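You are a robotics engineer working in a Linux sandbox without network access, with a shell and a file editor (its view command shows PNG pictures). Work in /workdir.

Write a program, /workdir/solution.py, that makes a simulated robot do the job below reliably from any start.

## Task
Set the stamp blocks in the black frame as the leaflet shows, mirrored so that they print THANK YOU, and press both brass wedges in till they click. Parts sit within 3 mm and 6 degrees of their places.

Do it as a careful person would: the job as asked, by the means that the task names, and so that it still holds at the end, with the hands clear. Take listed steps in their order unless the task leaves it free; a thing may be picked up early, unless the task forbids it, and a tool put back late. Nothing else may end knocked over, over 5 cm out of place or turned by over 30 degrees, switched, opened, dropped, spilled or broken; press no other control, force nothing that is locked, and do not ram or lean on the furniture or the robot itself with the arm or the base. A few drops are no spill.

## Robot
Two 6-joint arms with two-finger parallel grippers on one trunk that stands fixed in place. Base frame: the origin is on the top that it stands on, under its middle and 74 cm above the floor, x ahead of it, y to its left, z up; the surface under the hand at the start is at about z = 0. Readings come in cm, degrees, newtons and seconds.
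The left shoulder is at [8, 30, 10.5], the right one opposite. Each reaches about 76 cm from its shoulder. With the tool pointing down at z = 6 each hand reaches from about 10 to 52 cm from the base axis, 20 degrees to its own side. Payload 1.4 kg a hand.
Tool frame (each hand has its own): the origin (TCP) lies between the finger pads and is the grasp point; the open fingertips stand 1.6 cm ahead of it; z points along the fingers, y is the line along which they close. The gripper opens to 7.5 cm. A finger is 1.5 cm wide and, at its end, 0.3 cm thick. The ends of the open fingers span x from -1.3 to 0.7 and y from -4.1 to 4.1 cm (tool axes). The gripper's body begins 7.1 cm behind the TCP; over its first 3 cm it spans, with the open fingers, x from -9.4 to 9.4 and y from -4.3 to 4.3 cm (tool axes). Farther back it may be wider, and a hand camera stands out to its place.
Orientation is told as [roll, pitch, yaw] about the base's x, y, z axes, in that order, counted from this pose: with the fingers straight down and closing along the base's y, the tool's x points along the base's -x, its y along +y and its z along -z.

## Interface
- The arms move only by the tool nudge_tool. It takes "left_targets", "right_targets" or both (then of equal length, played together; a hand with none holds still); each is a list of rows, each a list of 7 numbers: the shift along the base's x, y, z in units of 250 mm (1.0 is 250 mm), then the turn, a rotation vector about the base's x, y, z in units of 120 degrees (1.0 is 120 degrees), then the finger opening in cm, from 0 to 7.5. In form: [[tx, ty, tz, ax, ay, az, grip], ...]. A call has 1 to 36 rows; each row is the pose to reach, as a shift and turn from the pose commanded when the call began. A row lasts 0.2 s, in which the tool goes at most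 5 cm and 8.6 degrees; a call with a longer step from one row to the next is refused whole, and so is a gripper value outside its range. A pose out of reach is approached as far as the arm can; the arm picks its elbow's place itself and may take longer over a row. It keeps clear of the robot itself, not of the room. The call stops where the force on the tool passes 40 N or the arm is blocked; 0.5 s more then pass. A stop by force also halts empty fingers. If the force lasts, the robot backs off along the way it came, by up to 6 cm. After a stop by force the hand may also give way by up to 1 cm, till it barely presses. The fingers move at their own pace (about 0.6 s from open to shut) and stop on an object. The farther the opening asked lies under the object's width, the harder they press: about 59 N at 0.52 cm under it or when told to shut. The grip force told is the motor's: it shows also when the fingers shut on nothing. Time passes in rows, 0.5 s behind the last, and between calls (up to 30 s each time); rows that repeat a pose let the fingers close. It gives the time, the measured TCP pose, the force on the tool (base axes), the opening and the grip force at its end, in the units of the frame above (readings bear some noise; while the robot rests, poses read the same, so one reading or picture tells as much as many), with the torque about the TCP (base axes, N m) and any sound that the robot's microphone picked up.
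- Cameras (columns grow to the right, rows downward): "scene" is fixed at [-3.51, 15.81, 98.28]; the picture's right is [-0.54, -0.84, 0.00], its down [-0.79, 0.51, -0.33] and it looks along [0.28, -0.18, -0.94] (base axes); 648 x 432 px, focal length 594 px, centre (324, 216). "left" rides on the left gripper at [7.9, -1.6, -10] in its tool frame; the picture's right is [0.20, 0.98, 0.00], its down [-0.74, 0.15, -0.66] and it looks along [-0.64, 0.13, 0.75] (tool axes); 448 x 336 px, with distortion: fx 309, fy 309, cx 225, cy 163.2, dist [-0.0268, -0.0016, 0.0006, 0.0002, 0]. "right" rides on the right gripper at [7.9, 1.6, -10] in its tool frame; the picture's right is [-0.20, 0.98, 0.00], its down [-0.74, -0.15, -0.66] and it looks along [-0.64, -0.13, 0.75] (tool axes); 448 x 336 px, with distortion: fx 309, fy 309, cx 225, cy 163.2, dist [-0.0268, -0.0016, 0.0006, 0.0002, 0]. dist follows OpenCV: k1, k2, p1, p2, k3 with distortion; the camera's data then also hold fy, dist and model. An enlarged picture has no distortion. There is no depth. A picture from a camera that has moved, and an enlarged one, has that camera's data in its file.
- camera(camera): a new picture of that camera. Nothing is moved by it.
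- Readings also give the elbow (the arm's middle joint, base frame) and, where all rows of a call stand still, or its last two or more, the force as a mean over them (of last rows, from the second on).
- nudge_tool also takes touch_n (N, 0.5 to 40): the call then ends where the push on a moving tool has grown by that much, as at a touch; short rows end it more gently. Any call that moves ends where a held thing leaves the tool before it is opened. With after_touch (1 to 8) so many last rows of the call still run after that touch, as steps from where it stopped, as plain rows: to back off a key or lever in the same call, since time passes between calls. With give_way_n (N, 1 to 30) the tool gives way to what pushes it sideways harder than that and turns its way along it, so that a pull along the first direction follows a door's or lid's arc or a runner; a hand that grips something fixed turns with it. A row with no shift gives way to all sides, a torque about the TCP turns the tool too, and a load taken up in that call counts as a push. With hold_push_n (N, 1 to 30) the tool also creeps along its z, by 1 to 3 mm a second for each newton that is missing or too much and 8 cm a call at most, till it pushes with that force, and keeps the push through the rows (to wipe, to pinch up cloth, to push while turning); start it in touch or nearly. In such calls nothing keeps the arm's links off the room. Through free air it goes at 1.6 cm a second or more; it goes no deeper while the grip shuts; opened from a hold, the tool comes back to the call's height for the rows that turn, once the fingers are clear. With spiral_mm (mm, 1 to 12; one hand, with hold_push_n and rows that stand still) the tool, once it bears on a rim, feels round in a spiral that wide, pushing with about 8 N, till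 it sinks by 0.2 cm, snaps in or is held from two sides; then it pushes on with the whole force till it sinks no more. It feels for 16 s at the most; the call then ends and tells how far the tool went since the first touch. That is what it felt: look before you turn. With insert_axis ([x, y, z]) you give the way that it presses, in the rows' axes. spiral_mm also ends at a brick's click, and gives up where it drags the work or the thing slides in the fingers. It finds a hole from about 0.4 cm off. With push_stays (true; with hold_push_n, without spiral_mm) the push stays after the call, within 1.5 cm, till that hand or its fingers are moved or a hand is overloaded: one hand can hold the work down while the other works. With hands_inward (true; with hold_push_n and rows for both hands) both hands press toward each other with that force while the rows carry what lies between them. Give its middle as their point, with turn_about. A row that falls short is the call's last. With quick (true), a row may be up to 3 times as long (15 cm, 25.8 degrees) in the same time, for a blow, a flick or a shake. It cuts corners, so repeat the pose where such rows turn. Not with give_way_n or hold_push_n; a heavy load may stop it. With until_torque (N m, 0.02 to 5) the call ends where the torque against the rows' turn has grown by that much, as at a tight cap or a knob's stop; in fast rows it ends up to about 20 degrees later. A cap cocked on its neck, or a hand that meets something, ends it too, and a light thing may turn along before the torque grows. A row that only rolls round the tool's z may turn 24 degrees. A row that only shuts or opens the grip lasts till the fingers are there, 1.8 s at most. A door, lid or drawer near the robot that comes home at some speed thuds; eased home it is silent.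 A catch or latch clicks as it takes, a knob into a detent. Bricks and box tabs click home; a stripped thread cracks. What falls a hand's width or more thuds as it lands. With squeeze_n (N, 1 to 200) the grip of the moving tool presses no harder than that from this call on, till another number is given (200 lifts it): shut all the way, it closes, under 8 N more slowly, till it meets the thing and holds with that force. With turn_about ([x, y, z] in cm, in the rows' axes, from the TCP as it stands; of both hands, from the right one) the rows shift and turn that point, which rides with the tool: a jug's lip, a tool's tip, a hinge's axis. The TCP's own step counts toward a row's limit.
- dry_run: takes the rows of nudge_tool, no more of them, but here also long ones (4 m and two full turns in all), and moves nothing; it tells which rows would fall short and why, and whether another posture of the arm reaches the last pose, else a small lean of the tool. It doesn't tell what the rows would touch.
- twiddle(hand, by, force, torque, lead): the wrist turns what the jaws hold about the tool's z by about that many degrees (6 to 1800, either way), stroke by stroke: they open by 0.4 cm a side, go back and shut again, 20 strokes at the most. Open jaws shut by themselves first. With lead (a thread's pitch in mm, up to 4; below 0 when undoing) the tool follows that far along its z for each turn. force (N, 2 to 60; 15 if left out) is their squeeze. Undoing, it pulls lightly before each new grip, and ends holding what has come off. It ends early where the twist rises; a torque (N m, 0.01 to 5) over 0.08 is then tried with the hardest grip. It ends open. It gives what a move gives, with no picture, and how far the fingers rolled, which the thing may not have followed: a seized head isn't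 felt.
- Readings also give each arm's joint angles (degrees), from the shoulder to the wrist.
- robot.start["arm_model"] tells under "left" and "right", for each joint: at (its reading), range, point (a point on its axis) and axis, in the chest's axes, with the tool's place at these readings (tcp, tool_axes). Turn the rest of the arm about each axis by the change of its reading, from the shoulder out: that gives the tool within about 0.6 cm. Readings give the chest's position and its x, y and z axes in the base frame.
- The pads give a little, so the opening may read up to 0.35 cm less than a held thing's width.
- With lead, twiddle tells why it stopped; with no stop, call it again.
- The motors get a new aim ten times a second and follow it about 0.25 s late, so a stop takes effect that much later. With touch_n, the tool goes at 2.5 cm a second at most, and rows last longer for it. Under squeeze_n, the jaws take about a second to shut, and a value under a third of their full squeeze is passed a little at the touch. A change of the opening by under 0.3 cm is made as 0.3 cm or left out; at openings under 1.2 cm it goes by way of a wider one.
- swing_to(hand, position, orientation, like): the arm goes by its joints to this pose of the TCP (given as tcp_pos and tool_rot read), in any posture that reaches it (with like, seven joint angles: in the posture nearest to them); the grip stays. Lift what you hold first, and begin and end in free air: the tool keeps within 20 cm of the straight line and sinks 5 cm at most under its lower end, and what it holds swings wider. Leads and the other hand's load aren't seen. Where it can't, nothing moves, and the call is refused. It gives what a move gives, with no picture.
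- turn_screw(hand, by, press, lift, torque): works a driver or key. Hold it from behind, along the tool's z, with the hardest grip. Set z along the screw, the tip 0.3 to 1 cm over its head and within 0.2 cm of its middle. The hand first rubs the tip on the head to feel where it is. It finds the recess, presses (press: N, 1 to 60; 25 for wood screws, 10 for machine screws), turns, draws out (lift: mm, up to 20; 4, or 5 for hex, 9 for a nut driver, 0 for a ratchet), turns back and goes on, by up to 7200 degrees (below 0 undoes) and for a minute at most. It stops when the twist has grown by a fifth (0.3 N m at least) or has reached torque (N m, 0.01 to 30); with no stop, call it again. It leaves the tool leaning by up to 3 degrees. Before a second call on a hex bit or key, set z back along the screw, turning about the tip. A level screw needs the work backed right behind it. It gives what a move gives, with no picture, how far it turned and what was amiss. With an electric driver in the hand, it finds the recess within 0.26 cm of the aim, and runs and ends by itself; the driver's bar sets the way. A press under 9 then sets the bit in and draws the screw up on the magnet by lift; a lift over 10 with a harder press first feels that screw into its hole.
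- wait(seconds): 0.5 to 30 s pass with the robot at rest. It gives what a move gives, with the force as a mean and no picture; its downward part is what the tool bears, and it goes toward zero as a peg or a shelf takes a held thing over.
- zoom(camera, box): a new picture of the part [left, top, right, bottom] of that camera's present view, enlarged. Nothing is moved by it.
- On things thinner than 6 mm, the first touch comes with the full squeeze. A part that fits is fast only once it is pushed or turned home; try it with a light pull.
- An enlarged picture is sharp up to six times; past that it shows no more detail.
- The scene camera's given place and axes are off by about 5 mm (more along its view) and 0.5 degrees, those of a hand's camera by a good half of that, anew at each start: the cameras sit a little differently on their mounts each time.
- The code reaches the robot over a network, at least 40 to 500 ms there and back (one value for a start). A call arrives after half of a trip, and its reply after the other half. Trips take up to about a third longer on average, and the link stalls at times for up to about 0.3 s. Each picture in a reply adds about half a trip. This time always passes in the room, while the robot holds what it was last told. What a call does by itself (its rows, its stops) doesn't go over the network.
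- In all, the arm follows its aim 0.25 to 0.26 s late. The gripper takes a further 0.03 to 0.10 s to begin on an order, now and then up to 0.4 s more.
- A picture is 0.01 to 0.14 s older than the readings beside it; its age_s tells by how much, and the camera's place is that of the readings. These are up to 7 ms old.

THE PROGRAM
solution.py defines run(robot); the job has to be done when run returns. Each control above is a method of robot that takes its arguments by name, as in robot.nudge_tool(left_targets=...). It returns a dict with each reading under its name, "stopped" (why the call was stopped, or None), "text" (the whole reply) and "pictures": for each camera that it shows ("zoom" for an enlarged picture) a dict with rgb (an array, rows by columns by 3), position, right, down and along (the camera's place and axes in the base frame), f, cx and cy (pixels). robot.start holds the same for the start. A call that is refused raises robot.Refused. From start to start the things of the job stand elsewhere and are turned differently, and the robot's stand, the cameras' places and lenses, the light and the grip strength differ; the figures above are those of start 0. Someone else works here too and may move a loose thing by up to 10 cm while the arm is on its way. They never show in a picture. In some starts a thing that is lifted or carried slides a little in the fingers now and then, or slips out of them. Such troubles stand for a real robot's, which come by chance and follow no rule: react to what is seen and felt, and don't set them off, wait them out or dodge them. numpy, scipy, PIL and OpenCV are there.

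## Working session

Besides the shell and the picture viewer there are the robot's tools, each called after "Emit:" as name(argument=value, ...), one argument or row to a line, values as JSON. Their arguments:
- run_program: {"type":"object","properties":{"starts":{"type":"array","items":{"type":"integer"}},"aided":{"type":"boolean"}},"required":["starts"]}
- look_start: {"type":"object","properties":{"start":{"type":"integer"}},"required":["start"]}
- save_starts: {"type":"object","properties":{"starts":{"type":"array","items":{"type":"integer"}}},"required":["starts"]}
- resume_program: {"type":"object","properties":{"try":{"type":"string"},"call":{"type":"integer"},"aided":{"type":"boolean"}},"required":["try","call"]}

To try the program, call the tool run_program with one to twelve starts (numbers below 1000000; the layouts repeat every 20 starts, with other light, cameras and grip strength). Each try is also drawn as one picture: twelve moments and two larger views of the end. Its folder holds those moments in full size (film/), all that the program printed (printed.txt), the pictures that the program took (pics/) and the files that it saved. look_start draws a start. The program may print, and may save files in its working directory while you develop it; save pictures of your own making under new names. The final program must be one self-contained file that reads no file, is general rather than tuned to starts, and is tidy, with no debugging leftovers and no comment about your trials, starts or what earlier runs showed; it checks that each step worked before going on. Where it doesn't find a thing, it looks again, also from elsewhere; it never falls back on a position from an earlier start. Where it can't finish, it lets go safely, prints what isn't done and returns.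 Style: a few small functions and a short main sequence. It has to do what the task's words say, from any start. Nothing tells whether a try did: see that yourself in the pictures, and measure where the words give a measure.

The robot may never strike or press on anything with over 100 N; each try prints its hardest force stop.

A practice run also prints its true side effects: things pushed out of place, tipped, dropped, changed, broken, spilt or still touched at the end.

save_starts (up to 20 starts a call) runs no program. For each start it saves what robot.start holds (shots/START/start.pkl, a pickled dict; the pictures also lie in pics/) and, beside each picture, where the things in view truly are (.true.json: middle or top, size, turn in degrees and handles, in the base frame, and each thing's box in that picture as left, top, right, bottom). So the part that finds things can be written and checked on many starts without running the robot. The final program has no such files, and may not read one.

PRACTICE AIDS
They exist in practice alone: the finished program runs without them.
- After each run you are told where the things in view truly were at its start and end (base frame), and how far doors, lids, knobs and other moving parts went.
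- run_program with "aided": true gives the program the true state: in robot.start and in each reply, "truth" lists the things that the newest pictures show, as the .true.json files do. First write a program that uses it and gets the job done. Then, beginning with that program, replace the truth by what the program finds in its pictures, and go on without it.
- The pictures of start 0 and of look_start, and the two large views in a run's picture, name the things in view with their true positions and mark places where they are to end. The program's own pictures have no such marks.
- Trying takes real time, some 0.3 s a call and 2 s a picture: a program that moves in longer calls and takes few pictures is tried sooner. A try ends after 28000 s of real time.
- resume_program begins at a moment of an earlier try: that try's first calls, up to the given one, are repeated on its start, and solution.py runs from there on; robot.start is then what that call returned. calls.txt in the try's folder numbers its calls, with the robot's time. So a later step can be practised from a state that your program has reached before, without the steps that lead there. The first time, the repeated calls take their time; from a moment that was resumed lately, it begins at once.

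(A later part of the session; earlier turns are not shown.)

```bash
cd /workdir && cat dev/src/a_head.py dev/src/b_kin.py dev/src/c_view.py
```

```text
"""Sets the stamp blocks and the two wedges in the frame, in the leaflet's order.

The grid on the craft mat tells where a hand's camera truly is, and so calibrates the arms as they
work. Parts are measured by fitting boxes to their edges. A planner finds the grips, with stops on
the mat where a part has to be stood up, turned round or passed to the other hand.
Lengths are in cm, angles in degrees; poses are 4 x 4 matrices, often stacked.
"""
import cv2
import numpy as np
from scipy import ndimage
from scipy.spatial.transform import Rotation

X, Y, Z = np.eye(3)
norm = np.linalg.norm
inv = np.linalg.inv


class Trouble(Exception):
    """A step did not work out."""


# ---------------------------------------------------------------- poses

def pose(place=(0, 0, 0), axes=np.eye(3)):
    place = np.asarray(place, float)
    out = np.zeros(np.broadcast_shapes(place.shape[:-1], axes.shape[:-2]) + (4, 4))
    out[..., :3, :3], out[..., :3, 3], out[..., 3, 3] = axes, place, 1
    return out


def turn(axis, degrees=1.0):
    vectors = np.radians(np.asarray(degrees, float))[..., None] * axis
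    return pose(axes=Rotation.from_rotvec(vectors.reshape(-1, 3)).as_matrix().reshape(vectors.shape + (3,)))


def stepped(frames, step):
    """The poses shifted by step[:3] and turned about their own origin by the vector step[3:]."""
    return pose(frames[..., :3, 3] + step[..., :3], (turn(step[..., 3:]) @ frames)[..., :3, :3])


def between(first, second):
    """The step that leads from the first pose to the second."""
    axes = second[..., :3, :3] @ np.swapaxes(first[..., :3, :3], -1, -2)
    vectors = Rotation.from_matrix(axes.reshape(-1, 3, 3)).as_rotvec(degrees=True)
    return np.concatenate([second[..., :3, 3] - first[..., :3, 3], vectors.reshape(axes.shape[:-1])], -1)


def apart(first, second):
    """How far two poses are apart; ten degrees count as a centimetre."""
    return norm(between(first, second) / np.repeat([1, 10], 3), axis=-1)


def carried(frames, points):
    return points @ np.swapaxes(frames[..., :3, :3], -1, -2) + frames[..., None, :3, 3]


def unit(vectors):
    return vectors / np.maximum(norm(vectors, axis=-1, keepdims=True), 1e-9)


def lattice(*values):
    return np.stack(np.meshgrid(*values, indexing='ij'), -1).reshape(-1, len(values))


# ---------------------------------------------------------------- the arms' build

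DOWN = turn(Y, 180)
SHOULDER = np.array([2.0, 0, 10.5])
UPPER_ARM, FOREARM, FOREARM_BEND, WRIST = 26.4, 25.22, 13.76, 7.4
TCP = np.array([4.39, 0, 16.63])
LOWEST = np.array([-140, -88, 22, -88, -88, -118])
HIGHEST = np.array([140, 118, 175, 88, 88, 118])


def forward(joints):
    """Tool pose and the poses of the six joints, seen from the arm's foot."""
    swing, shoulder, elbow, wrist, roll, spin = np.moveaxis(joints, -1, 0)
    links = [turn(Z, swing)]
    for offset, axis, angle in ((SHOULDER, Y, shoulder), (UPPER_ARM * Z, Y, elbow - FOREARM_BEND),
                                (FOREARM * Z, Y, wrist + FOREARM_BEND - 180), (-WRIST * Z, X, roll), (0 * Z, Z, spin)):
        links.append(links[-1] @ pose(offset) @ turn(axis, angle))
    return links[-1] @ DOWN @ pose(TCP), np.stack(links, -3)


def backward(tool):
    """Joint angles for tool poses seen from the arm's foot; not a number where it is too far."""
    centre = tool[..., :3, 3] - tool[..., :3, :3] @ TCP
    swing = np.degrees(np.arctan2(centre[..., 1], centre[..., 0]))
    axes = turn(Z, -swing) @ tool @ DOWN
    pitch = np.arctan2(axes[..., 0, 2], axes[..., 2, 2])
    out = norm(centre[..., :2], axis=-1) + WRIST * np.sin(pitch) - SHOULDER[0]
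    up = centre[..., 2] + WRIST * np.cos(pitch) - SHOULDER[2]
    cosine = (out ** 2 + up ** 2 - UPPER_ARM ** 2 - FOREARM ** 2) / (2 * UPPER_ARM * FOREARM)
    bend = np.arccos(np.where(np.abs(cosine) < 1, cosine, np.nan))
    shoulder = np.arctan2(out, up) - np.arctan2(FOREARM * np.sin(bend), UPPER_ARM + FOREARM * np.cos(bend))
    shoulder, elbow = np.degrees(shoulder), np.degrees(bend) + FOREARM_BEND
    roll = np.degrees(np.arcsin(np.clip(-axes[..., 1, 2], -1, 1)))
    spin = np.degrees(np.arctan2(axes[..., 1, 0], axes[..., 1, 1]))
    return np.stack([swing, shoulder, elbow, np.degrees(pitch) + 180 - shoulder - elbow, roll, spin], -1)


def joint_room(joints):
    """Degrees left to the nearest end of a joint's range."""
    return np.nan_to_num(np.minimum(joints - LOWEST, HIGHEST - joints).min(-1), nan=-90)


def torques(joints, point, force):
    """What a force at a point of the tool does to each joint, in N cm."""
    tool, links = forward(joints)
    axes = (links[..., :3, :3] @ np.array([Z, Y, Y, Y, X, Z])[..., None])[..., 0]
    return (np.cross(axes, carried(tool, point[None]) - links[..., :3, 3]) * force[..., None, :]).sum(-1)


class Calibration:
    """A Kalman filter for what parts an arm's readings from the truth.

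    Its state has six numbers each for: the foot's pose, the camera's mount, and per joint the
    offset, the sag under the hand's weight, the play taken up by that weight, the play taken up
    by the last move, and a rest that is forgotten as the joint moves on.
    """
    MEAN = np.array([[0, 0, -.3, 0, -.8, 0], [0] * 6, [0] * 6, [0, .012, .006, .03, .035, 0],
                     [0, 0, 0, .05, .07, .04], [-.1, -.02, 0, 0, -.04, -.03], [0] * 6])
    SPREAD = np.array([[1.5, 1.5, .4, .5, .5, 1], [.25] * 6, [.8, .5, .6, 2.5, 2.5, 3.5], [0, .008, .008, .01, .012, 0],
                       [0, 0, 0, .06, .06, .1], [.05, .04, .04, .04, .05, .08], [.07, .05, .07, .1, .1, .15]])

    def __init__(self, foot, mount):
        self.foot, self.mount = foot, mount
        self.state = self.MEAN.copy()
        self.covariance = np.diag(self.SPREAD.ravel() ** 2)
        self.joints, self.heading = np.zeros(6), np.zeros(6)

    def heading_for(self, joints):
        return np.clip(self.heading + (joints - self.joints) / .4, -1, 1)

    def moved(self, joints):
        keep = np.ones((7, 6))
        keep[6] = np.exp(-np.abs(joints - self.joints) / 25 - norm(joints - self.joints) / 100)
        self.state *= keep
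        self.covariance = self.covariance * np.outer(keep, keep) + np.diag(((1 - keep ** 2) * self.SPREAD ** 2).ravel())
        self.joints, self.heading = joints, self.heading_for(joints)

    def errors(self, joints, state):
        lever = torques(joints, np.array([-3.8, 0, -11]), -Z)
        terms = np.stack(np.broadcast_arrays(1.0, lever, np.tanh(lever / .2), self.heading_for(joints), 1.0), -2)
        return (state[..., 2:, :] * terms).sum(-2)

    def tool(self, joints, state=None):
        """Where the tool truly is at these joint readings."""
        state = self.state if state is None else state
        return stepped(self.foot, state[..., 0, :]) @ forward(joints + self.errors(joints, state))[0]

    def camera(self, joints, state=None):
        state = self.state if state is None else state
        return self.tool(joints, state) @ stepped(self.mount, state[..., 1, :])

    def joints_for(self, tool, rough=False):
        """The joint readings at which the tool truly has these poses."""
        joints = backward(inv(stepped(self.foot, self.state[0])) @ tool)
        near = joints - self.state[2]
        return near if rough else joints - self.errors(np.nan_to_num(near), self.state)

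    def slopes(self, state):
        camera = self.camera(self.joints, state)
        nudged = self.camera(self.joints, state + 1e-4 * np.eye(42).reshape(42, 7, 6))
        return camera, between(camera, nudged).T / 1e-4

    def doubt(self):
        """Covariance of the camera's pose."""
        slopes = self.slopes(self.state)[1]
        return slopes @ self.covariance @ slopes.T

    def learn(self, seen, noise):
        """Takes in a measured camera pose, unless it is too far from the expected one."""
        state = self.state
        for _ in range(3):
            camera, slopes = self.slopes(state)
            surprise = between(camera, seen) + slopes @ (state - self.state).ravel()
            weights = inv(slopes @ self.covariance @ slopes.T + noise)
            gain = self.covariance @ slopes.T @ weights
            state = self.state + (gain @ surprise).reshape(7, 6)
        if surprise @ weights @ surprise > 80:
            return False
        self.state, self.covariance = state, self.covariance - gain @ slopes @ self.covariance
        return True


# ---------------------------------------------------------------- pictures

MAT = np.array([24, 12, .6])
GRID = np.array([22, 10])


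class View:
    """A picture, with its camera's pose and lens, and what in it is hidden by the fingers."""

    def __init__(self, picture):
        self.rgb = picture['rgb']
        self.focal, self.centre = picture['f'], np.array([picture['cx'], picture['cy']])
        axes = np.stack([picture[name] for name in ('right', 'down', 'along')], 1)
        self.pose = pose(picture['position'], Rotation.from_matrix(axes).as_matrix())
        self.size = np.array(self.rgb.shape[1::-1])
        self.free = np.ones(self.rgb.shape[:2], np.uint8)
        self.shade = np.log(self.rgb.astype(np.float32) + 10)
        self.tones = self.shade @ np.float32([[.4, .7, .7], [.4, 0, -.7], [.2, -.7, 0]])
        self.grey = cv2.GaussianBlur(self.tones[..., 0], (0, 0), 1)
        self.warmth = cv2.GaussianBlur(self.shade[..., 0] - self.shade[..., 2], (0, 0), 1.2)
        self.on_mat = cv2.erode((self.warmth < -.22).astype(np.float32), np.ones((5, 5)))

    @property
    def eye(self):
        return self.pose[:3, 3]

    def pixels(self, points):
        local = (points - self.eye) @ self.pose[:3, :3]
        return local[..., :2] / np.maximum(local[..., 2:], .1) * self.focal + self.centre

    def rays(self, pixels):
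        return np.concatenate([(pixels - self.centre) / self.focal, np.ones(pixels.shape[:-1] + (1,))], -1)

    def ground(self, pixels, height):
        rays = self.rays(pixels) @ self.pose[:3, :3].T
        return self.eye + rays * (height - self.eye[2]) / np.minimum(rays[..., 2:], -1e-3)

    def shows(self, points):
        return sample(self.free, self.pixels(points)) > 0

    def colours(self):
        """Masks of the mat's blue, of wood and brass, and of what has no colour."""
        mat, warm = self.warmth < -.22, self.warmth > .29
        return [mask & (self.free > 0) for mask in (mat, warm, ~mat & ~warm)]


def sample(image, pixels):
    """The image's values at these pixels; zero outside."""
    flat = np.clip(pixels, -9, 9999).reshape(-1, 2).astype(np.float32)
    padded = np.concatenate([flat, np.zeros((-len(flat) % 512 + 512, 2), np.float32)]).reshape(-1, 512, 2)
    values = cv2.remap(image, padded, None, cv2.INTER_LINEAR)
    return values.reshape((-1,) + image.shape[2:])[:len(flat)].reshape(pixels.shape[:-1] + image.shape[2:])


def find_pattern(votes, pattern, middle, reach, turns):
    """The level pose near middle at which a pattern of (x, y, half x, half y, weight) gathers most votes."""
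    step, best = .25, (-np.inf, None)
    xs, ys = (np.arange(-side, side + .01, step) for side in reach)
    for angle in turns:
        frame = middle @ turn(Z, angle)
        points = carried(frame, lattice(xs, ys, [0]))
        above = votes(points).reshape(len(xs), len(ys)).astype(np.float32)
        score = sum(weight * ndimage.shift(cv2.boxFilter(above, -1, (int(2 * hy / step) | 1, int(2 * hx / step) | 1),
                                                         normalize=False, borderType=cv2.BORDER_CONSTANT),
                                           (-x / step, -y / step), order=0) for x, y, hx, hy, weight in pattern)
        if score.max() > best[0]:
            best = score.max(), pose(points[score.argmax()], frame[:3, :3])
    return best[1]


def find_mat(view):
    """The pose of the mat's upper face, with x along its long side, to the robot's right."""
    blue, warm, _ = view.colours()
    image = blue.astype(np.float32) - warm
    pattern = [(0, 0, *MAT[:2], 2), (0, 0, *MAT[:2] + 2, -1)]
    found = pose([28, 0, MAT[2]]) @ turn(Z, -90)
    for reach, turns in (((50, 32), np.arange(-40, 41, 4)), ((30, 18), np.arange(-3, 3.1, .5))):
        found = find_pattern(lambda points: sample(image, view.pixels(points)), pattern, found, reach, turns)
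    return found


def grid_marks(view):
    """Rays to points on the mat's light lines, the planes through those lines, and their strength."""
    grey, inside = view.shade[..., :2].mean(-1), view.on_mat * view.free > 0
    gx, gy, gxx, gxy, gyy = (ndimage.gaussian_filter(grey, 1.1, order=order, truncate=5)
                             for order in ((0, 1), (1, 0), (0, 2), (1, 1), (2, 0)))
    ridge = np.maximum(-gxx - gyy, 0) * inside
    angle = np.arctan2(*(cv2.GaussianBlur(term * ridge, (0, 0), 1.5) for term in (-2 * gxy, gyy - gxx))) / 2
    nx, ny = np.cos(angle), np.sin(angle)
    strength = -(gxx * nx * nx + 2 * gxy * nx * ny + gyy * ny * ny)
    offset = (gx * nx + gy * ny) / np.maximum(strength, 1e-6)
    on = inside & (strength > .006) & (np.abs(offset) < .55) & (np.abs(gxx + gyy + strength) < .3 * strength)
    rays = view.rays(np.argwhere(on)[:, ::-1] + np.c_[nx[on], ny[on]] * offset[on][:, None])
    return rays, unit(np.cross(rays, np.c_[-ny[on], nx[on], 0 * nx[on]])), strength[on]


def square_up(camera, planes, weights):
    """Turns the camera till the lines run along the mat's axes; tells which axis each line crosses."""
    start = camera
    for scale in (.15, .1, .06, .05, .05, .05):
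        normals = planes @ camera[:3, :3].T
        runs = np.abs(normals[:, :2]).argmin(1)
        errors, slopes = (normals * np.eye(3)[runs]).sum(1), np.cross(normals, np.eye(3)[runs])
        trust, hold = weights / (1 + (errors / scale) ** 2) ** 2, .01 * weights.sum()
        step = np.linalg.solve(slopes.T * trust @ slopes + hold * np.eye(3),
                               -slopes.T @ (trust * errors) - hold * np.radians(between(start, camera)[3:]))
        camera = stepped(camera, np.r_[0, 0, 0, np.degrees(step)])
    return camera, np.eye(3)[1 - runs], np.abs(errors) < .15


def fit_grid(camera, rays, across, weights):
    """Moves the camera till the marks lie on whole centimetres, from a good patch outward."""
    flat = rays @ camera[:3, :3].T
    flat = flat / -flat[:, 2:]
    apart = norm(flat - flat[::len(flat) // 40, None], axis=2) * camera[2, 3]
    apart = apart[((apart < 3) * weights @ across[:, :2]).min(1).argmax()]
    heights = camera[2, 3] + np.arange(-3, 3, .1)
    waves = np.exp(2j * np.pi * heights[:, None] * (flat * across).sum(1) - (apart / 3) ** 2) * weights @ across[:, :2]
    best = np.abs(waves).sum(1).argmax()
    shift = (.5 - np.angle(waves[best]) / 2 / np.pi - camera[:2, 3]) % 1 - .5
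    camera = pose([*camera[:2, 3] + shift, heights[best]], camera[:3, :3])
    for scale, reach in zip((.25, .15, .15, .15, .15, .15, .15, .12, .1, .07, .05, .04, .04),
                            (3, 3, 4, 5.5, 7, 9, 12, 16, 25, 99, 99, 99, 99)):
        ways = rays @ camera[:3, :3].T
        depths = camera[2, 3] / -ways[:, 2]
        marks = camera[:3, 3] + ways * depths[:, None]
        errors = ((marks * across).sum(1) + .5) % 1 - .5
        pulls = across - Z * (ways * across).sum(1, keepdims=True) / ways[:, 2:]
        slopes = np.c_[pulls, np.radians(np.cross(marks - camera[:3, 3], pulls))]
        trust = weights * (apart < reach) / (depths * norm(pulls, axis=1) * (1 + (errors / scale) ** 2)) ** 2
        firmness = slopes.T * trust @ slopes + 5e-6 * (trust.sum() + 1e-9) * np.eye(6)
        camera = stepped(camera, -np.linalg.solve(firmness, slopes.T @ (trust * errors)))
    good = np.abs(errors) < .06
    return camera, marks, good, inv(firmness) * trust.sum() * .0025 ** 2


def locate_camera(view, mat, doubt):
    """The camera's pose and its covariance by the mat's grid, or None where that isn't clear."""
    expected = inv(mat) @ view.pose
    rays, planes, strength = grid_marks(view)
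    steep = (unit(rays) @ view.pose[2, :3]).clip(None, 0) ** 2 * view.focal / expected[2, 3] > 6
    if steep.sum() < 300:
        return None
    rays, strength = rays[steep], strength[steep]
    camera, across, straight = square_up(expected, planes[steep], strength.clip(0, .04))
    if straight.sum() < 250:
        return None
    rays, across, strength = rays[straight], across[straight], strength[straight]
    camera, marks, good, spread = fit_grid(camera, rays, across, strength.clip(0, .04))
    if good.mean() < .7:
        return None

    # Which line is which follows from the bold fifth lines, the mat's rim and the expected pose.
    marks, across = marks[good], across[good]
    boldness = np.log(strength[good] * norm(marks - camera[:3, 3], axis=1))
    blue, warm = ((view.rays(np.argwhere(mask[::5, ::5])[:, ::-1] * 5.0) @ camera[:3, :3].T) for mask in view.colours()[:2])
    blue, warm = (camera[:2, 3] + (ways[:, :2] * camera[2, 3] / -ways[:, 2:])[ways[:, 2] < -.4] for ways in (blue, warm))
    shifts = lattice(np.arange(-5, 6), np.arange(-5, 6))[:, None]
    bold = np.round(((marks[:, :2] + shifts + GRID) * across[:, :2]).sum(-1)) % 5 == 0
    strays = ((np.abs(blue + shifts) > MAT[:2] + .2).any(-1).sum(1) + (np.abs(warm + shifts) < MAT[:2] - .2).all(-1).sum(1) / 3
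              + (np.abs(marks[:, :2] + shifts) > GRID + .2).any(-1).sum(1) / 3)
    cameras = mat @ pose(shifts[:, 0] @ np.eye(3)[:2]) @ camera
    off = between(view.pose, cameras)[:, :2]
    score = (150 * (bold * (boldness - boldness.mean())).mean(1) - strays / 8
             - 5 * np.log(1 + (off @ inv(doubt[:2, :2] + .02 * np.eye(2)) * off).sum(1) / 8))
    if np.diff(np.sort(score)[-2:])[0] < 4:
        return None
    axes = np.kron(np.eye(2), mat[:3, :3])
    return cameras[score.argmax()], axes @ spread @ axes.T + np.diag([.015] * 3 + [.05] * 3) ** 2
```

```bash
cd /workdir && cat dev/src/d_parts.py
```

```text
# ---------------------------------------------------------------- shapes and their edges

class Shape:
    """Short pieces of a thing's rounded edges, from rows of (start, end, one face's normal, the other's)."""

    def __init__(self, half, radius, edges):
        self.half, self.radius = np.array(half), radius
        self.corners = lattice(*[(-1, 1)] * 3) * self.half
        pieces = []
        for start, end, first, second in edges:
            length = norm(end - start) - .3
            count = max(0, int(np.ceil(length / .55)))
            tangent, inward = unit(end - start), -(first + second) / (1 + first @ second)
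            pieces += [(start + tangent * (.15 + length * (k + .5) / count) + radius * inward,
                        tangent * length / count / 2, first, second) for k in range(count)]
        self.middles, self.halves, self.first, self.second = np.swapaxes(pieces, 0, 1)

    def edges(self, frames, eye):
        """Middles, half lengths and weights of the pieces as this eye sees them; hidden ones weigh nothing."""
        toward = unit(carried(inv(frames), eye[None]) - self.middles)
        facing = np.stack([(toward * self.first).sum(-1), (toward * self.second).sum(-1)])
        ridge, rim = unit(self.first + self.second), unit(np.cross(self.halves, toward))
        outward = np.where(facing.min(0)[..., None] > 0, ridge, rim * np.sign((rim * ridge).sum(-1, keepdims=True)))
        weights = np.where(facing.min(0) > 0, (facing.min(0) * 3).clip(0, .6), facing.max(0) > 0)
        return (carried(frames, self.middles + self.radius * outward), self.halves @ np.swapaxes(frames[..., :3, :3], -1, -2),
                weights * norm(np.cross(self.halves, toward), axis=-1))


def loop(points, normal):
    """The edges round a face whose corners are given counterclockwise."""
    return [(start, end, normal, unit(np.cross(end - start, normal))) for start, end in zip(points, np.roll(points, -1, 0))]


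def rectangle(x, y, z, half_x, half_y):
    return np.array([(x + half_x * a, y + half_y * b, z) for a, b in ((1, 1), (-1, 1), (-1, -1), (1, -1))])


def prism(side, half_y):
    """The edges of a solid with this outline in x and z."""
    outline = np.array([(x, 0, z) for x, z in side])
    front, back = loop(outline - half_y * Y, -Y), loop(outline[::-1] + half_y * Y, Y)
    ribs = [(edge[0], edge[0] + 2 * half_y * Y, edge[3], before[3]) for edge, before in zip(front, front[-1:] + front)]
    return front + back + ribs


CHANNEL, CHANNEL_Y = np.array([4.75, 1.065]), (2.15, -2.15)
BLOCK = Shape((.8, 1, 1.2), .09, prism([(.8, -1.2), (.8, 1.2), (-.8, 1.2), (-.8, -1.2)], 1))
WEDGE = Shape((.65, .99, 1.15), .05,
              prism([(.5, -1.15), (.65, -.99), (.65, 1.15), (-.65, 1.15), (-.65, -.48), (-.32, -1.15)], .99))
FRAME = Shape((6.27, 4.77, 1), .05, prism([(6.27, -1), (6.27, 1), (-6.27, 1), (-6.27, -1)], 4.77)
              + [edge for y in CHANNEL_Y for outline in (rectangle(0, y, 1, *CHANNEL)[::-1], rectangle(5.5, y, 1.13, .35, .7))
                 for edge in loop(outline, Z)])
FLIPS = np.array([turn(X, 0), turn(Z, 180), turn(X, 180), turn(Y, 180)])
RIM = 80
RESTS = np.array([turn(X, 0), turn(Y, 90), turn(X, 90)])


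def edge_steps(view, points, halves, reach):
    """How sharply the picture changes across edge pieces, from 0 to 1, at offsets up to reach."""
    pixels = view.pixels(points)
    along = view.pixels(points + halves) - pixels
    normals = unit(along) @ [[0, 1], [-1, 0]]
    scale = view.focal / norm(points - view.eye, axis=1).mean()
    offsets = np.arange(-int(reach * scale + 10), int(reach * scale + 11))
    spots = pixels[:, None, None] + normals[:, None, None] * offsets[:, None, None] + along[:, None, None] * np.linspace(-1, 1, 13)[:, None]
    slopes = ndimage.gaussian_filter1d(sample(view.tones, spots).mean(2), 1.3, axis=1, order=1)
    steps = norm(slopes - ndimage.median_filter(slopes, (1, 17, 1), mode='mirror'), axis=-1)
    steps *= (1 - sample(view.on_mat, spots[:, :, 6])) * sample(view.free, spots).min(2)
    return normals, offsets / scale, steps / (steps + 3 * np.median(steps) + .004)


def fit(view, shape, start, spread, reach=.25, hiders=()):
    """The pose near start, within its covariance, that lays the shape's edges on the picture's.

    Also gives how far the picture bears it out (above zero if at all), and its share that is in view.
    """
    found, firmness = start, inv(spread)
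    for window in np.geomspace(reach, .035, 6):
        points, halves, weights = shape.edges(found, view.eye)
        shown = (weights > 0) & view.shows(points + halves) & view.shows(points - halves) & ~hidden(points, view.eye, hiders)
        share = weights[shown].sum() / weights.sum()
        if shown.sum() < 6:
            return start, -1, share
        points, halves, weights = points[shown], halves[shown], weights[shown]
        normals, offsets, steps = edge_steps(view, points, halves, 2 * window)
        peaks = (steps[:, 1:-1] >= steps[:, :-2]) & (steps[:, 1:-1] > steps[:, 2:])
        merits = peaks * steps[:, 1:-1] * np.exp(-(offsets[1:-1] / (window + .02)) ** 2 / 2)
        rows, best = np.arange(len(points)), merits.argmax(1)
        before, peak, after = (steps[rows, best + k] for k in range(3))
        errors = offsets[best + 1] + (offsets[1] - offsets[0]) * (after - before) / 2 / np.maximum(2 * peak - before - after, 1e-6)
        pulls = unit(np.cross(halves, points - view.eye))
        pulls *= np.sign(((view.pixels(points + .01 * pulls) - view.pixels(points)) * normals).sum(1))[:, None]
        slopes = np.c_[pulls, np.radians(np.cross(points - found[:3, 3], pulls))]
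        trust, step = weights * merits.max(1) ** 2 / .015 ** 2, np.zeros(6)
        for _ in range(3):
            robust = trust / (1 + ((errors - slopes @ step) / (window / 2)) ** 2)
            step = np.linalg.solve(slopes.T * robust @ slopes + firmness, slopes.T @ (robust * errors) - firmness @ between(start, found))
        found = stepped(found, step)
    return found, weights @ (merits.max(1) - .5), share


def hidden(points, eye, boxes):
    """Which points lie behind one of the boxes, or nearly so."""
    out = np.zeros(len(points), bool)
    for frame, half in boxes:
        start, ends = carried(inv(frame), eye[None]), carried(inv(frame), points)
        cuts = (np.array([-1, 1])[:, None, None] * half - start) / (ends - start + 1e-9)
        out |= cuts.min(0).max(1) < cuts.max(0).min(1).clip(None, .995)
    return out


def edge_maps(view, scale):
    """For twelve directions, how well each pixel of the picture, shrunk by scale, fits an edge."""
    shrunk = [cv2.resize(image, None, fx=scale, fy=scale, interpolation=cv2.INTER_AREA)
              for image in (view.tones, view.on_mat, view.free * np.float32(1))]
    sharp = cv2.GaussianBlur(shrunk[0], (0, 0), .6) - .7 * cv2.GaussianBlur(shrunk[0], (0, 0), 3)
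    gx, gy = (cv2.Sobel(sharp, cv2.CV_32F, *order) / 8 for order in ((1, 0), (0, 1)))
    xx, xy, yy = ((a * b).sum(-1) for a, b in ((gx, gx), (gx, gy), (gy, gy)))
    size, angle = np.sqrt(xx + yy), np.arctan2(2 * xy, xx - yy) / 2
    free = cv2.erode(shrunk[2], np.ones((3, 3))) > .9
    size = size / (size + 2 * np.median(size) + .006) * (1 - shrunk[1]) * free
    maps = np.array([(size * (np.cos(angle - way) ** 12 - .1) - .15) * free
                     for way in np.radians(np.arange(0, 180, 15, dtype=np.float32))])
    maps = ndimage.gaussian_filter(ndimage.maximum_filter(maps, (1, 2, 2)), (0, .6, .6))
    return np.pad(maps, ((0, 0), (RIM, RIM), (RIM, RIM)))


def guesses(view, maps, scale, shape, turns, place, reach):
    """The three best poses, by the picture's edges, within reach of a place and turned as one of turns."""
    span = int(reach * scale * view.focal / norm(place - view.eye))
    frames = pose(place) @ turns
    points, halves, weights = shape.edges(frames, view.eye)
    pixels = view.pixels(points)
    along = view.pixels(points + halves) - pixels
    ways = np.round(np.degrees(np.arctan2(along[..., 0], -along[..., 1])) / 15).astype(int) % 12
    corners = np.clip(np.round(pixels * scale).astype(int) + RIM - span, 0, np.array(maps.shape[:0:-1]) - 2 * span - 1)
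    windows = np.lib.stride_tricks.sliding_window_view(maps, (2 * span + 1,) * 2, (1, 2))
    scores = np.array([np.tensordot(w[w > 0], windows[way[w > 0], at[w > 0, 1], at[w > 0, 0]], 1)
                       for w, way, at in zip(weights, ways, corners)])
    merits, out = scores.max((1, 2)), []
    for _ in range(3):
        best = merits.argmax()
        shift = (np.unravel_index(scores[best].argmax(), scores.shape[1:])[::-1] - np.array(span)) / scale
        out.append((merits[best], pose(view.ground(view.pixels(place) + shift, place[2]), turns[best, :3, :3])))
        merits[np.abs(np.einsum('ij,nik->njk', turns[best, :3, :3], turns[:, :3, :3])).diagonal(0, 1, 2).min(1) > .95] = -99
    return out


# ---------------------------------------------------------------- the parts

ROWS = (('K', 'N', 'A', 'H', 'T', 'wedge'), ('flower', 'U', 'O', 'Y', 'heart', 'wedge'))
STROKES = {  # as they print, in tenths of a millimetre
    'K': [(-52, 77, -52, -77), (45, 77, -40, -10), (48, -77, -12, 5)],
    'N': [(-52, -77, -52, 77, -46, 77, 46, -77, 52, -77, 52, 77)],
    'A': [(-53, -77, 0, 77, 53, -77), (-30, -25, 30, -25)],
    'H': [(-50, 77, -50, -77), (50, 77, 50, -77), (-50, 3, 50, 3)],
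    'T': [(-66, 66, 66, 66), (0, 66, 0, -77)],
    'U': [(-50, 77, -50, -25, -35, -55, 0, -65, 35, -55, 50, -25, 50, 77)],
    'O': [(0, 65, 30, 56, 49, 28, 53, 0, 49, -28, 30, -56, 0, -65, -30, -56, -49, -28, -53, 0, -49, 28, -30, 56, 0, 65)],
    'Y': [(-52, 77, 0, -8, 52, 77), (0, -8, 0, -77)],
    'flower': [(50, 0, 22, 13, 25, 46, 0, 26, -25, 46, -22, 13, -50, 0, -22, -13, -25, -46, 0, -26, 25, -46, 22, -13, 50, 0)],
    'heart': [(0, -42, -50, 25, -32, 47, 0, 25, 32, 47, 50, 25, 0, -42), (-28, 28, 0, -8, 28, 28)]}
NAMES = list(STROKES)
LABELLED = np.array([len(name) == 1 for name in NAMES])


def draw_signs():
    sheets = np.zeros((len(NAMES), 201, 201), np.float32)
    for sheet, strokes in zip(sheets, STROKES.values()):
        cv2.polylines(sheet, [np.int32(stroke).reshape(-1, 2) + 100 for stroke in strokes], False, 1, 28)
    sheets[:, np.abs(np.arange(201) - 100) > 77] = sheets[:, :, np.abs(np.arange(201) - 100) > 66] = 0
    return ndimage.gaussian_filter(sheets, (0, 4, 4))


SIGNS = draw_signs()


def sign_match(view, face, raised, hiders):
    """How much better each sign explains a face (x and y as the sign prints) than bare wood does.

    It is either the raised sign on a block's top or the small flat one on its side.
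    """
    scale, relief, contrast, play = (1, .2, .85, .05) if raised else (.4, 0, .6, .3)
    spots = lattice(np.linspace(-.7, .7, 29), np.linspace(-.9, .9, 37)) * (1 if raised else 1.2)
    points = carried(face, np.c_[spots * scale, 0 * spots[:, 0]])
    toward = unit(carried(inv(face), view.eye[None])[0])
    shown = view.shows(points) & ~hidden(points + .1 * face[:3, 2], view.eye, hiders)
    if toward[2] < .18 or shown.mean() < .4:
        return np.zeros(len(NAMES))
    shifts = lattice((-.06, 0, .06), np.arange(-play, .13, .06), [0]) @ face[:3, :3].T
    grey = sample(view.grey, view.pixels(points[shown] + shifts[:, None]))
    dark = ((np.percentile(grey, 80, axis=1, keepdims=True) - grey) / contrast).clip(0, 1.1)
    pixels = ((spots[shown] + np.linspace(0, relief, 5)[:, None, None] * toward[:2] / toward[2]) * 100 + 100).clip(0, 200).astype(int)
    expected = SIGNS[:, pixels[..., 1], pixels[..., 0]].max(1)
    expected -= expected.mean(1, keepdims=True)
    gains = (2 * dark @ expected.T / shown.sum() - expected.var(1)).max(0)
    return gains * 10 * shown.mean() * min(1, 3 * (toward[2] - .15))


class Part:
    """A block or a wedge, with the evidence for each way of flipping it (rows) and for each name."""

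    def __init__(self, shape, frame):
        self.shape, self.pose, self.seated = shape, frame, False
        self.evidence = np.zeros((4, len(NAMES) if shape is BLOCK else 1))
        self.seen_from = np.zeros((0, 3))

    @property
    def place(self):
        return self.pose[:3, 3]

    @property
    def name(self):
        """Its name, or None while that is in doubt."""
        if self.shape is WEDGE:
            return 'wedge'
        names = self.evidence.max(0)
        return NAMES[names.argmax()] if np.diff(np.sort(names)[-2:])[0] > .35 else None

    @property
    def twins(self):
        """The flips that make no difference."""
        return FLIPS[:2 if self.name == 'flower' else 1]

    @property
    def sure(self):
        """Whether its name and the way it faces are beyond doubt."""
        ways = self.evidence.max(1)
        return self.name is not None and ways[0] - ways[len(self.twins):].max() > (.3 if self.shape is BLOCK else .5)

    def novelty(self, eyes):
        """How much a look from each of these points might add, from 0 to 1."""
        toward = unit(carried(inv(self.pose), eyes))
        telling = np.abs(toward[:, 1]).clip(0, .5) + np.abs(toward[:, 2]).clip(0, .5)
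        return telling * norm(toward[:, None] - self.seen_from, axis=2).min(1, initial=1)

    def seen_at(self, view, found, hiders):
        """Takes a new pose, which may be flipped, and adds what the picture tells of signs or bevels."""
        turns = norm(between(self.pose, found @ FLIPS)[:, 3:], axis=1)
        found = found @ FLIPS[turns.argmin()]
        self.evidence *= .9 if turns.min() < 35 else 0
        self.evidence += [self.match(view, frame, hiders) for frame in found @ FLIPS]
        best = self.evidence.max(1).argmax()
        self.pose, self.evidence = found @ FLIPS[best], self.evidence[np.arange(4) ^ best]
        self.seen_from = np.r_[self.seen_from, unit(carried(inv(found), view.eye[None]))] @ FLIPS[best, :3, :3]

    def match(self, view, frame, hiders):
        if self.shape is WEDGE:
            return [fit(view, WEDGE, frame, np.diag([.1, .1, .1, 1, 1, 1]) ** 2, .1, hiders)[1]]
        return (sign_match(view, frame @ pose(1.2 * Z, np.diag([-1, 1, 1])), True, hiders)
                + sign_match(view, frame @ pose([0, -1, .585]) @ turn(X, 90), False, hiders) * LABELLED)


def resting_turns(room, place):
    """The ways a part may rest there: on each face, and near the mat's rim also leaning on that."""
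    level = (turn(Z, np.arange(0, 180, 10))[:, None] @ RESTS).reshape(-1, 4, 4)
    local, leans = carried(inv(room.mat), place[None])[0, :2], [pose()]
    for axis in np.flatnonzero((np.abs(np.abs(local) - MAT[:2] - .6) < 2) & (np.abs(local) < MAT[:2] + 2.6).all()):
        leans += list(turn(np.cross(Z, room.mat[:3, axis]) * np.sign(local[axis]), [13, 26]))
    return (np.array(leans)[:, None] @ level).reshape(-1, 4, 4)


def unrest(room, shape, frame):
    """How far a part at this pose would be sunk into what is under it, or be off its support."""
    points = carried(frame, lattice(*[(-1, -.5, 0, .5, 1)] * 3) * (shape.half - .15))
    sunk = (room.height(points) - points[:, 2]).max()
    corners = carried(frame, shape.corners)
    feet = corners[corners[:, 2] < corners[:, 2].min() + .15]
    afloat = feet[:, 2].min() - room.height(feet.mean(0) + lattice(*[(-.15, .15)] * 2, [0])).max()
    return max(0, sunk, afloat - .15)


def settled(view, room, shape, found, hiders):
    """Fits a part again, now resting on what lies under it."""
    axes = found[:3, :3]
    up = axes[:, np.abs(axes[2]).argmax()] * np.sign(axes[2, np.abs(axes[2]).argmax()])
    level = up[2] > np.cos(np.radians(6))
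    if level:
        found = stepped(found, np.r_[0, 0, 0, np.degrees(np.cross(up, Z))])
    rests = [pose(view.ground(view.pixels(found[:3, 3]), floor + np.abs(found[2, :3]) @ shape.half), found[:3, :3])
             for floor in MAT[2] * np.array([0, 1, 1, 1]) + FRAME.half[2] * np.array([0, 0, 1, 2])]
    found = min(rests, key=lambda rest: apart(found, rest) + 4 * unrest(room, shape, rest))
    return fit(view, shape, found, np.diag([1, 1, .03] + [.3 if level else 4] * 2 + [10]) ** 2, .12, hiders)


def materials(view, frame, shape):
    """The shares of brass, of glare and of anything warm inside a shape's outline."""
    points = carried(frame, lattice(*[np.linspace(-.75, .75, 5)] * 3) * shape.half)
    red, green, blue = sample(view.shade, view.pixels(points[view.shows(points)])).T
    glare = (green > 5.25) & (red - green < .1)
    return np.sum([2 * green - red - blue > .3, glare, (red - blue > .29) | glare], 1) / max(len(red), 1)


def merit(view, shape, found, support, hiders):
    """How likely a fitted part is, by its edges, its colour, its sign and its leaning."""
    brass, glare, warm = materials(view, found, shape)
    signs = [Part(BLOCK, found).match(view, frame, hiders).max() for frame in found @ FLIPS] if shape is BLOCK else []
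    leaning = np.abs(found[2, :3]).max() < np.cos(np.radians(6))
    colour = 1.2 * min(1, brass + .8 * glare) - .25 if shape is WEDGE else -brass
    return support + .45 * max(signs + [0]) + colour - .4 * leaning - 4 * max(0, .4 - warm)


def find_part(view, room, place, hiders, known=None):
    """The likeliest part near a place, as (merit, share in view, shape, pose); a known one's pose is favoured."""
    scale = min(1, 18 * norm(place - view.eye) / view.focal)
    maps, turns, results = edge_maps(view, scale), resting_turns(room, place), []
    starts = [] if known is None else [(known.shape, known.pose)]
    for shape in (BLOCK, WEDGE):
        for _, guess in guesses(view, maps, scale, shape, turns, place, 1.3):
            brass, glare, _ = materials(view, guess, shape)
            if brass < .6 if shape is BLOCK else brass + glare > .1:
                starts += [(shape, start) for start in guess @ FLIPS[:4 if shape is WEDGE else 1]]
    for shape, start in starts:
        found = fit(view, shape, start, np.diag([1, 1, 1, 8, 8, 8]) ** 2, .25, hiders)[0]
        found, support, share = settled(view, room, shape, found, hiders)
        favour = 0 if known is None else .4 * (shape is known.shape) + .3 * (start is known.pose and apart(start, found) < .6)
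        results.append((merit(view, shape, found, support, hiders) - unrest(room, shape, found) + favour, share, shape, found))
    return max(results, key=lambda result: result[0], default=(0, 0, BLOCK, pose(place)))


def spots(view, room):
    """Places in a wide picture where a part seems to lie that isn't known yet."""
    maps, (_, warm, plain) = edge_maps(view, 1), view.colours()
    near_warm = cv2.dilate(warm.astype(np.uint8), np.ones((5, 5)))
    lines = ndimage.gaussian_filter((maps[:, RIM:-RIM, RIM:-RIM] - .1).clip(0) * near_warm, (0, 10, 10), truncate=2.5)
    corners = lines.sum(0) - np.abs(np.tensordot(np.exp(2j * np.pi * np.arange(12) / 12), lines, 1))
    peaks = np.argwhere((corners == ndimage.maximum_filter(corners, 21)) & (corners > .2))[:, ::-1]
    for place in view.ground(peaks, 1.4):
        around = view.pixels(carried(pose(place) @ turn(Z, np.arange(0, 360, 15)), 2.8 * X[None]))
        if (norm(place - view.eye) > 40 or not room.on_table(place) or sample(np.float32(plain), around).sum() > .65 * sample(view.free, around).sum()
                or hidden(place[None], view.eye, [(part.pose, part.shape.half + .5) for part in room.parts])):
            continue
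        turns = resting_turns(room, place)
        score, guess = max((guesses(view, maps, 1, shape, turns, place, 1.3)[0] for shape in (BLOCK, WEDGE)), key=lambda entry: entry[0])
        if score > 1.2 and materials(view, guess, BLOCK)[2] > .3:
            yield guess[:3, 3]
```

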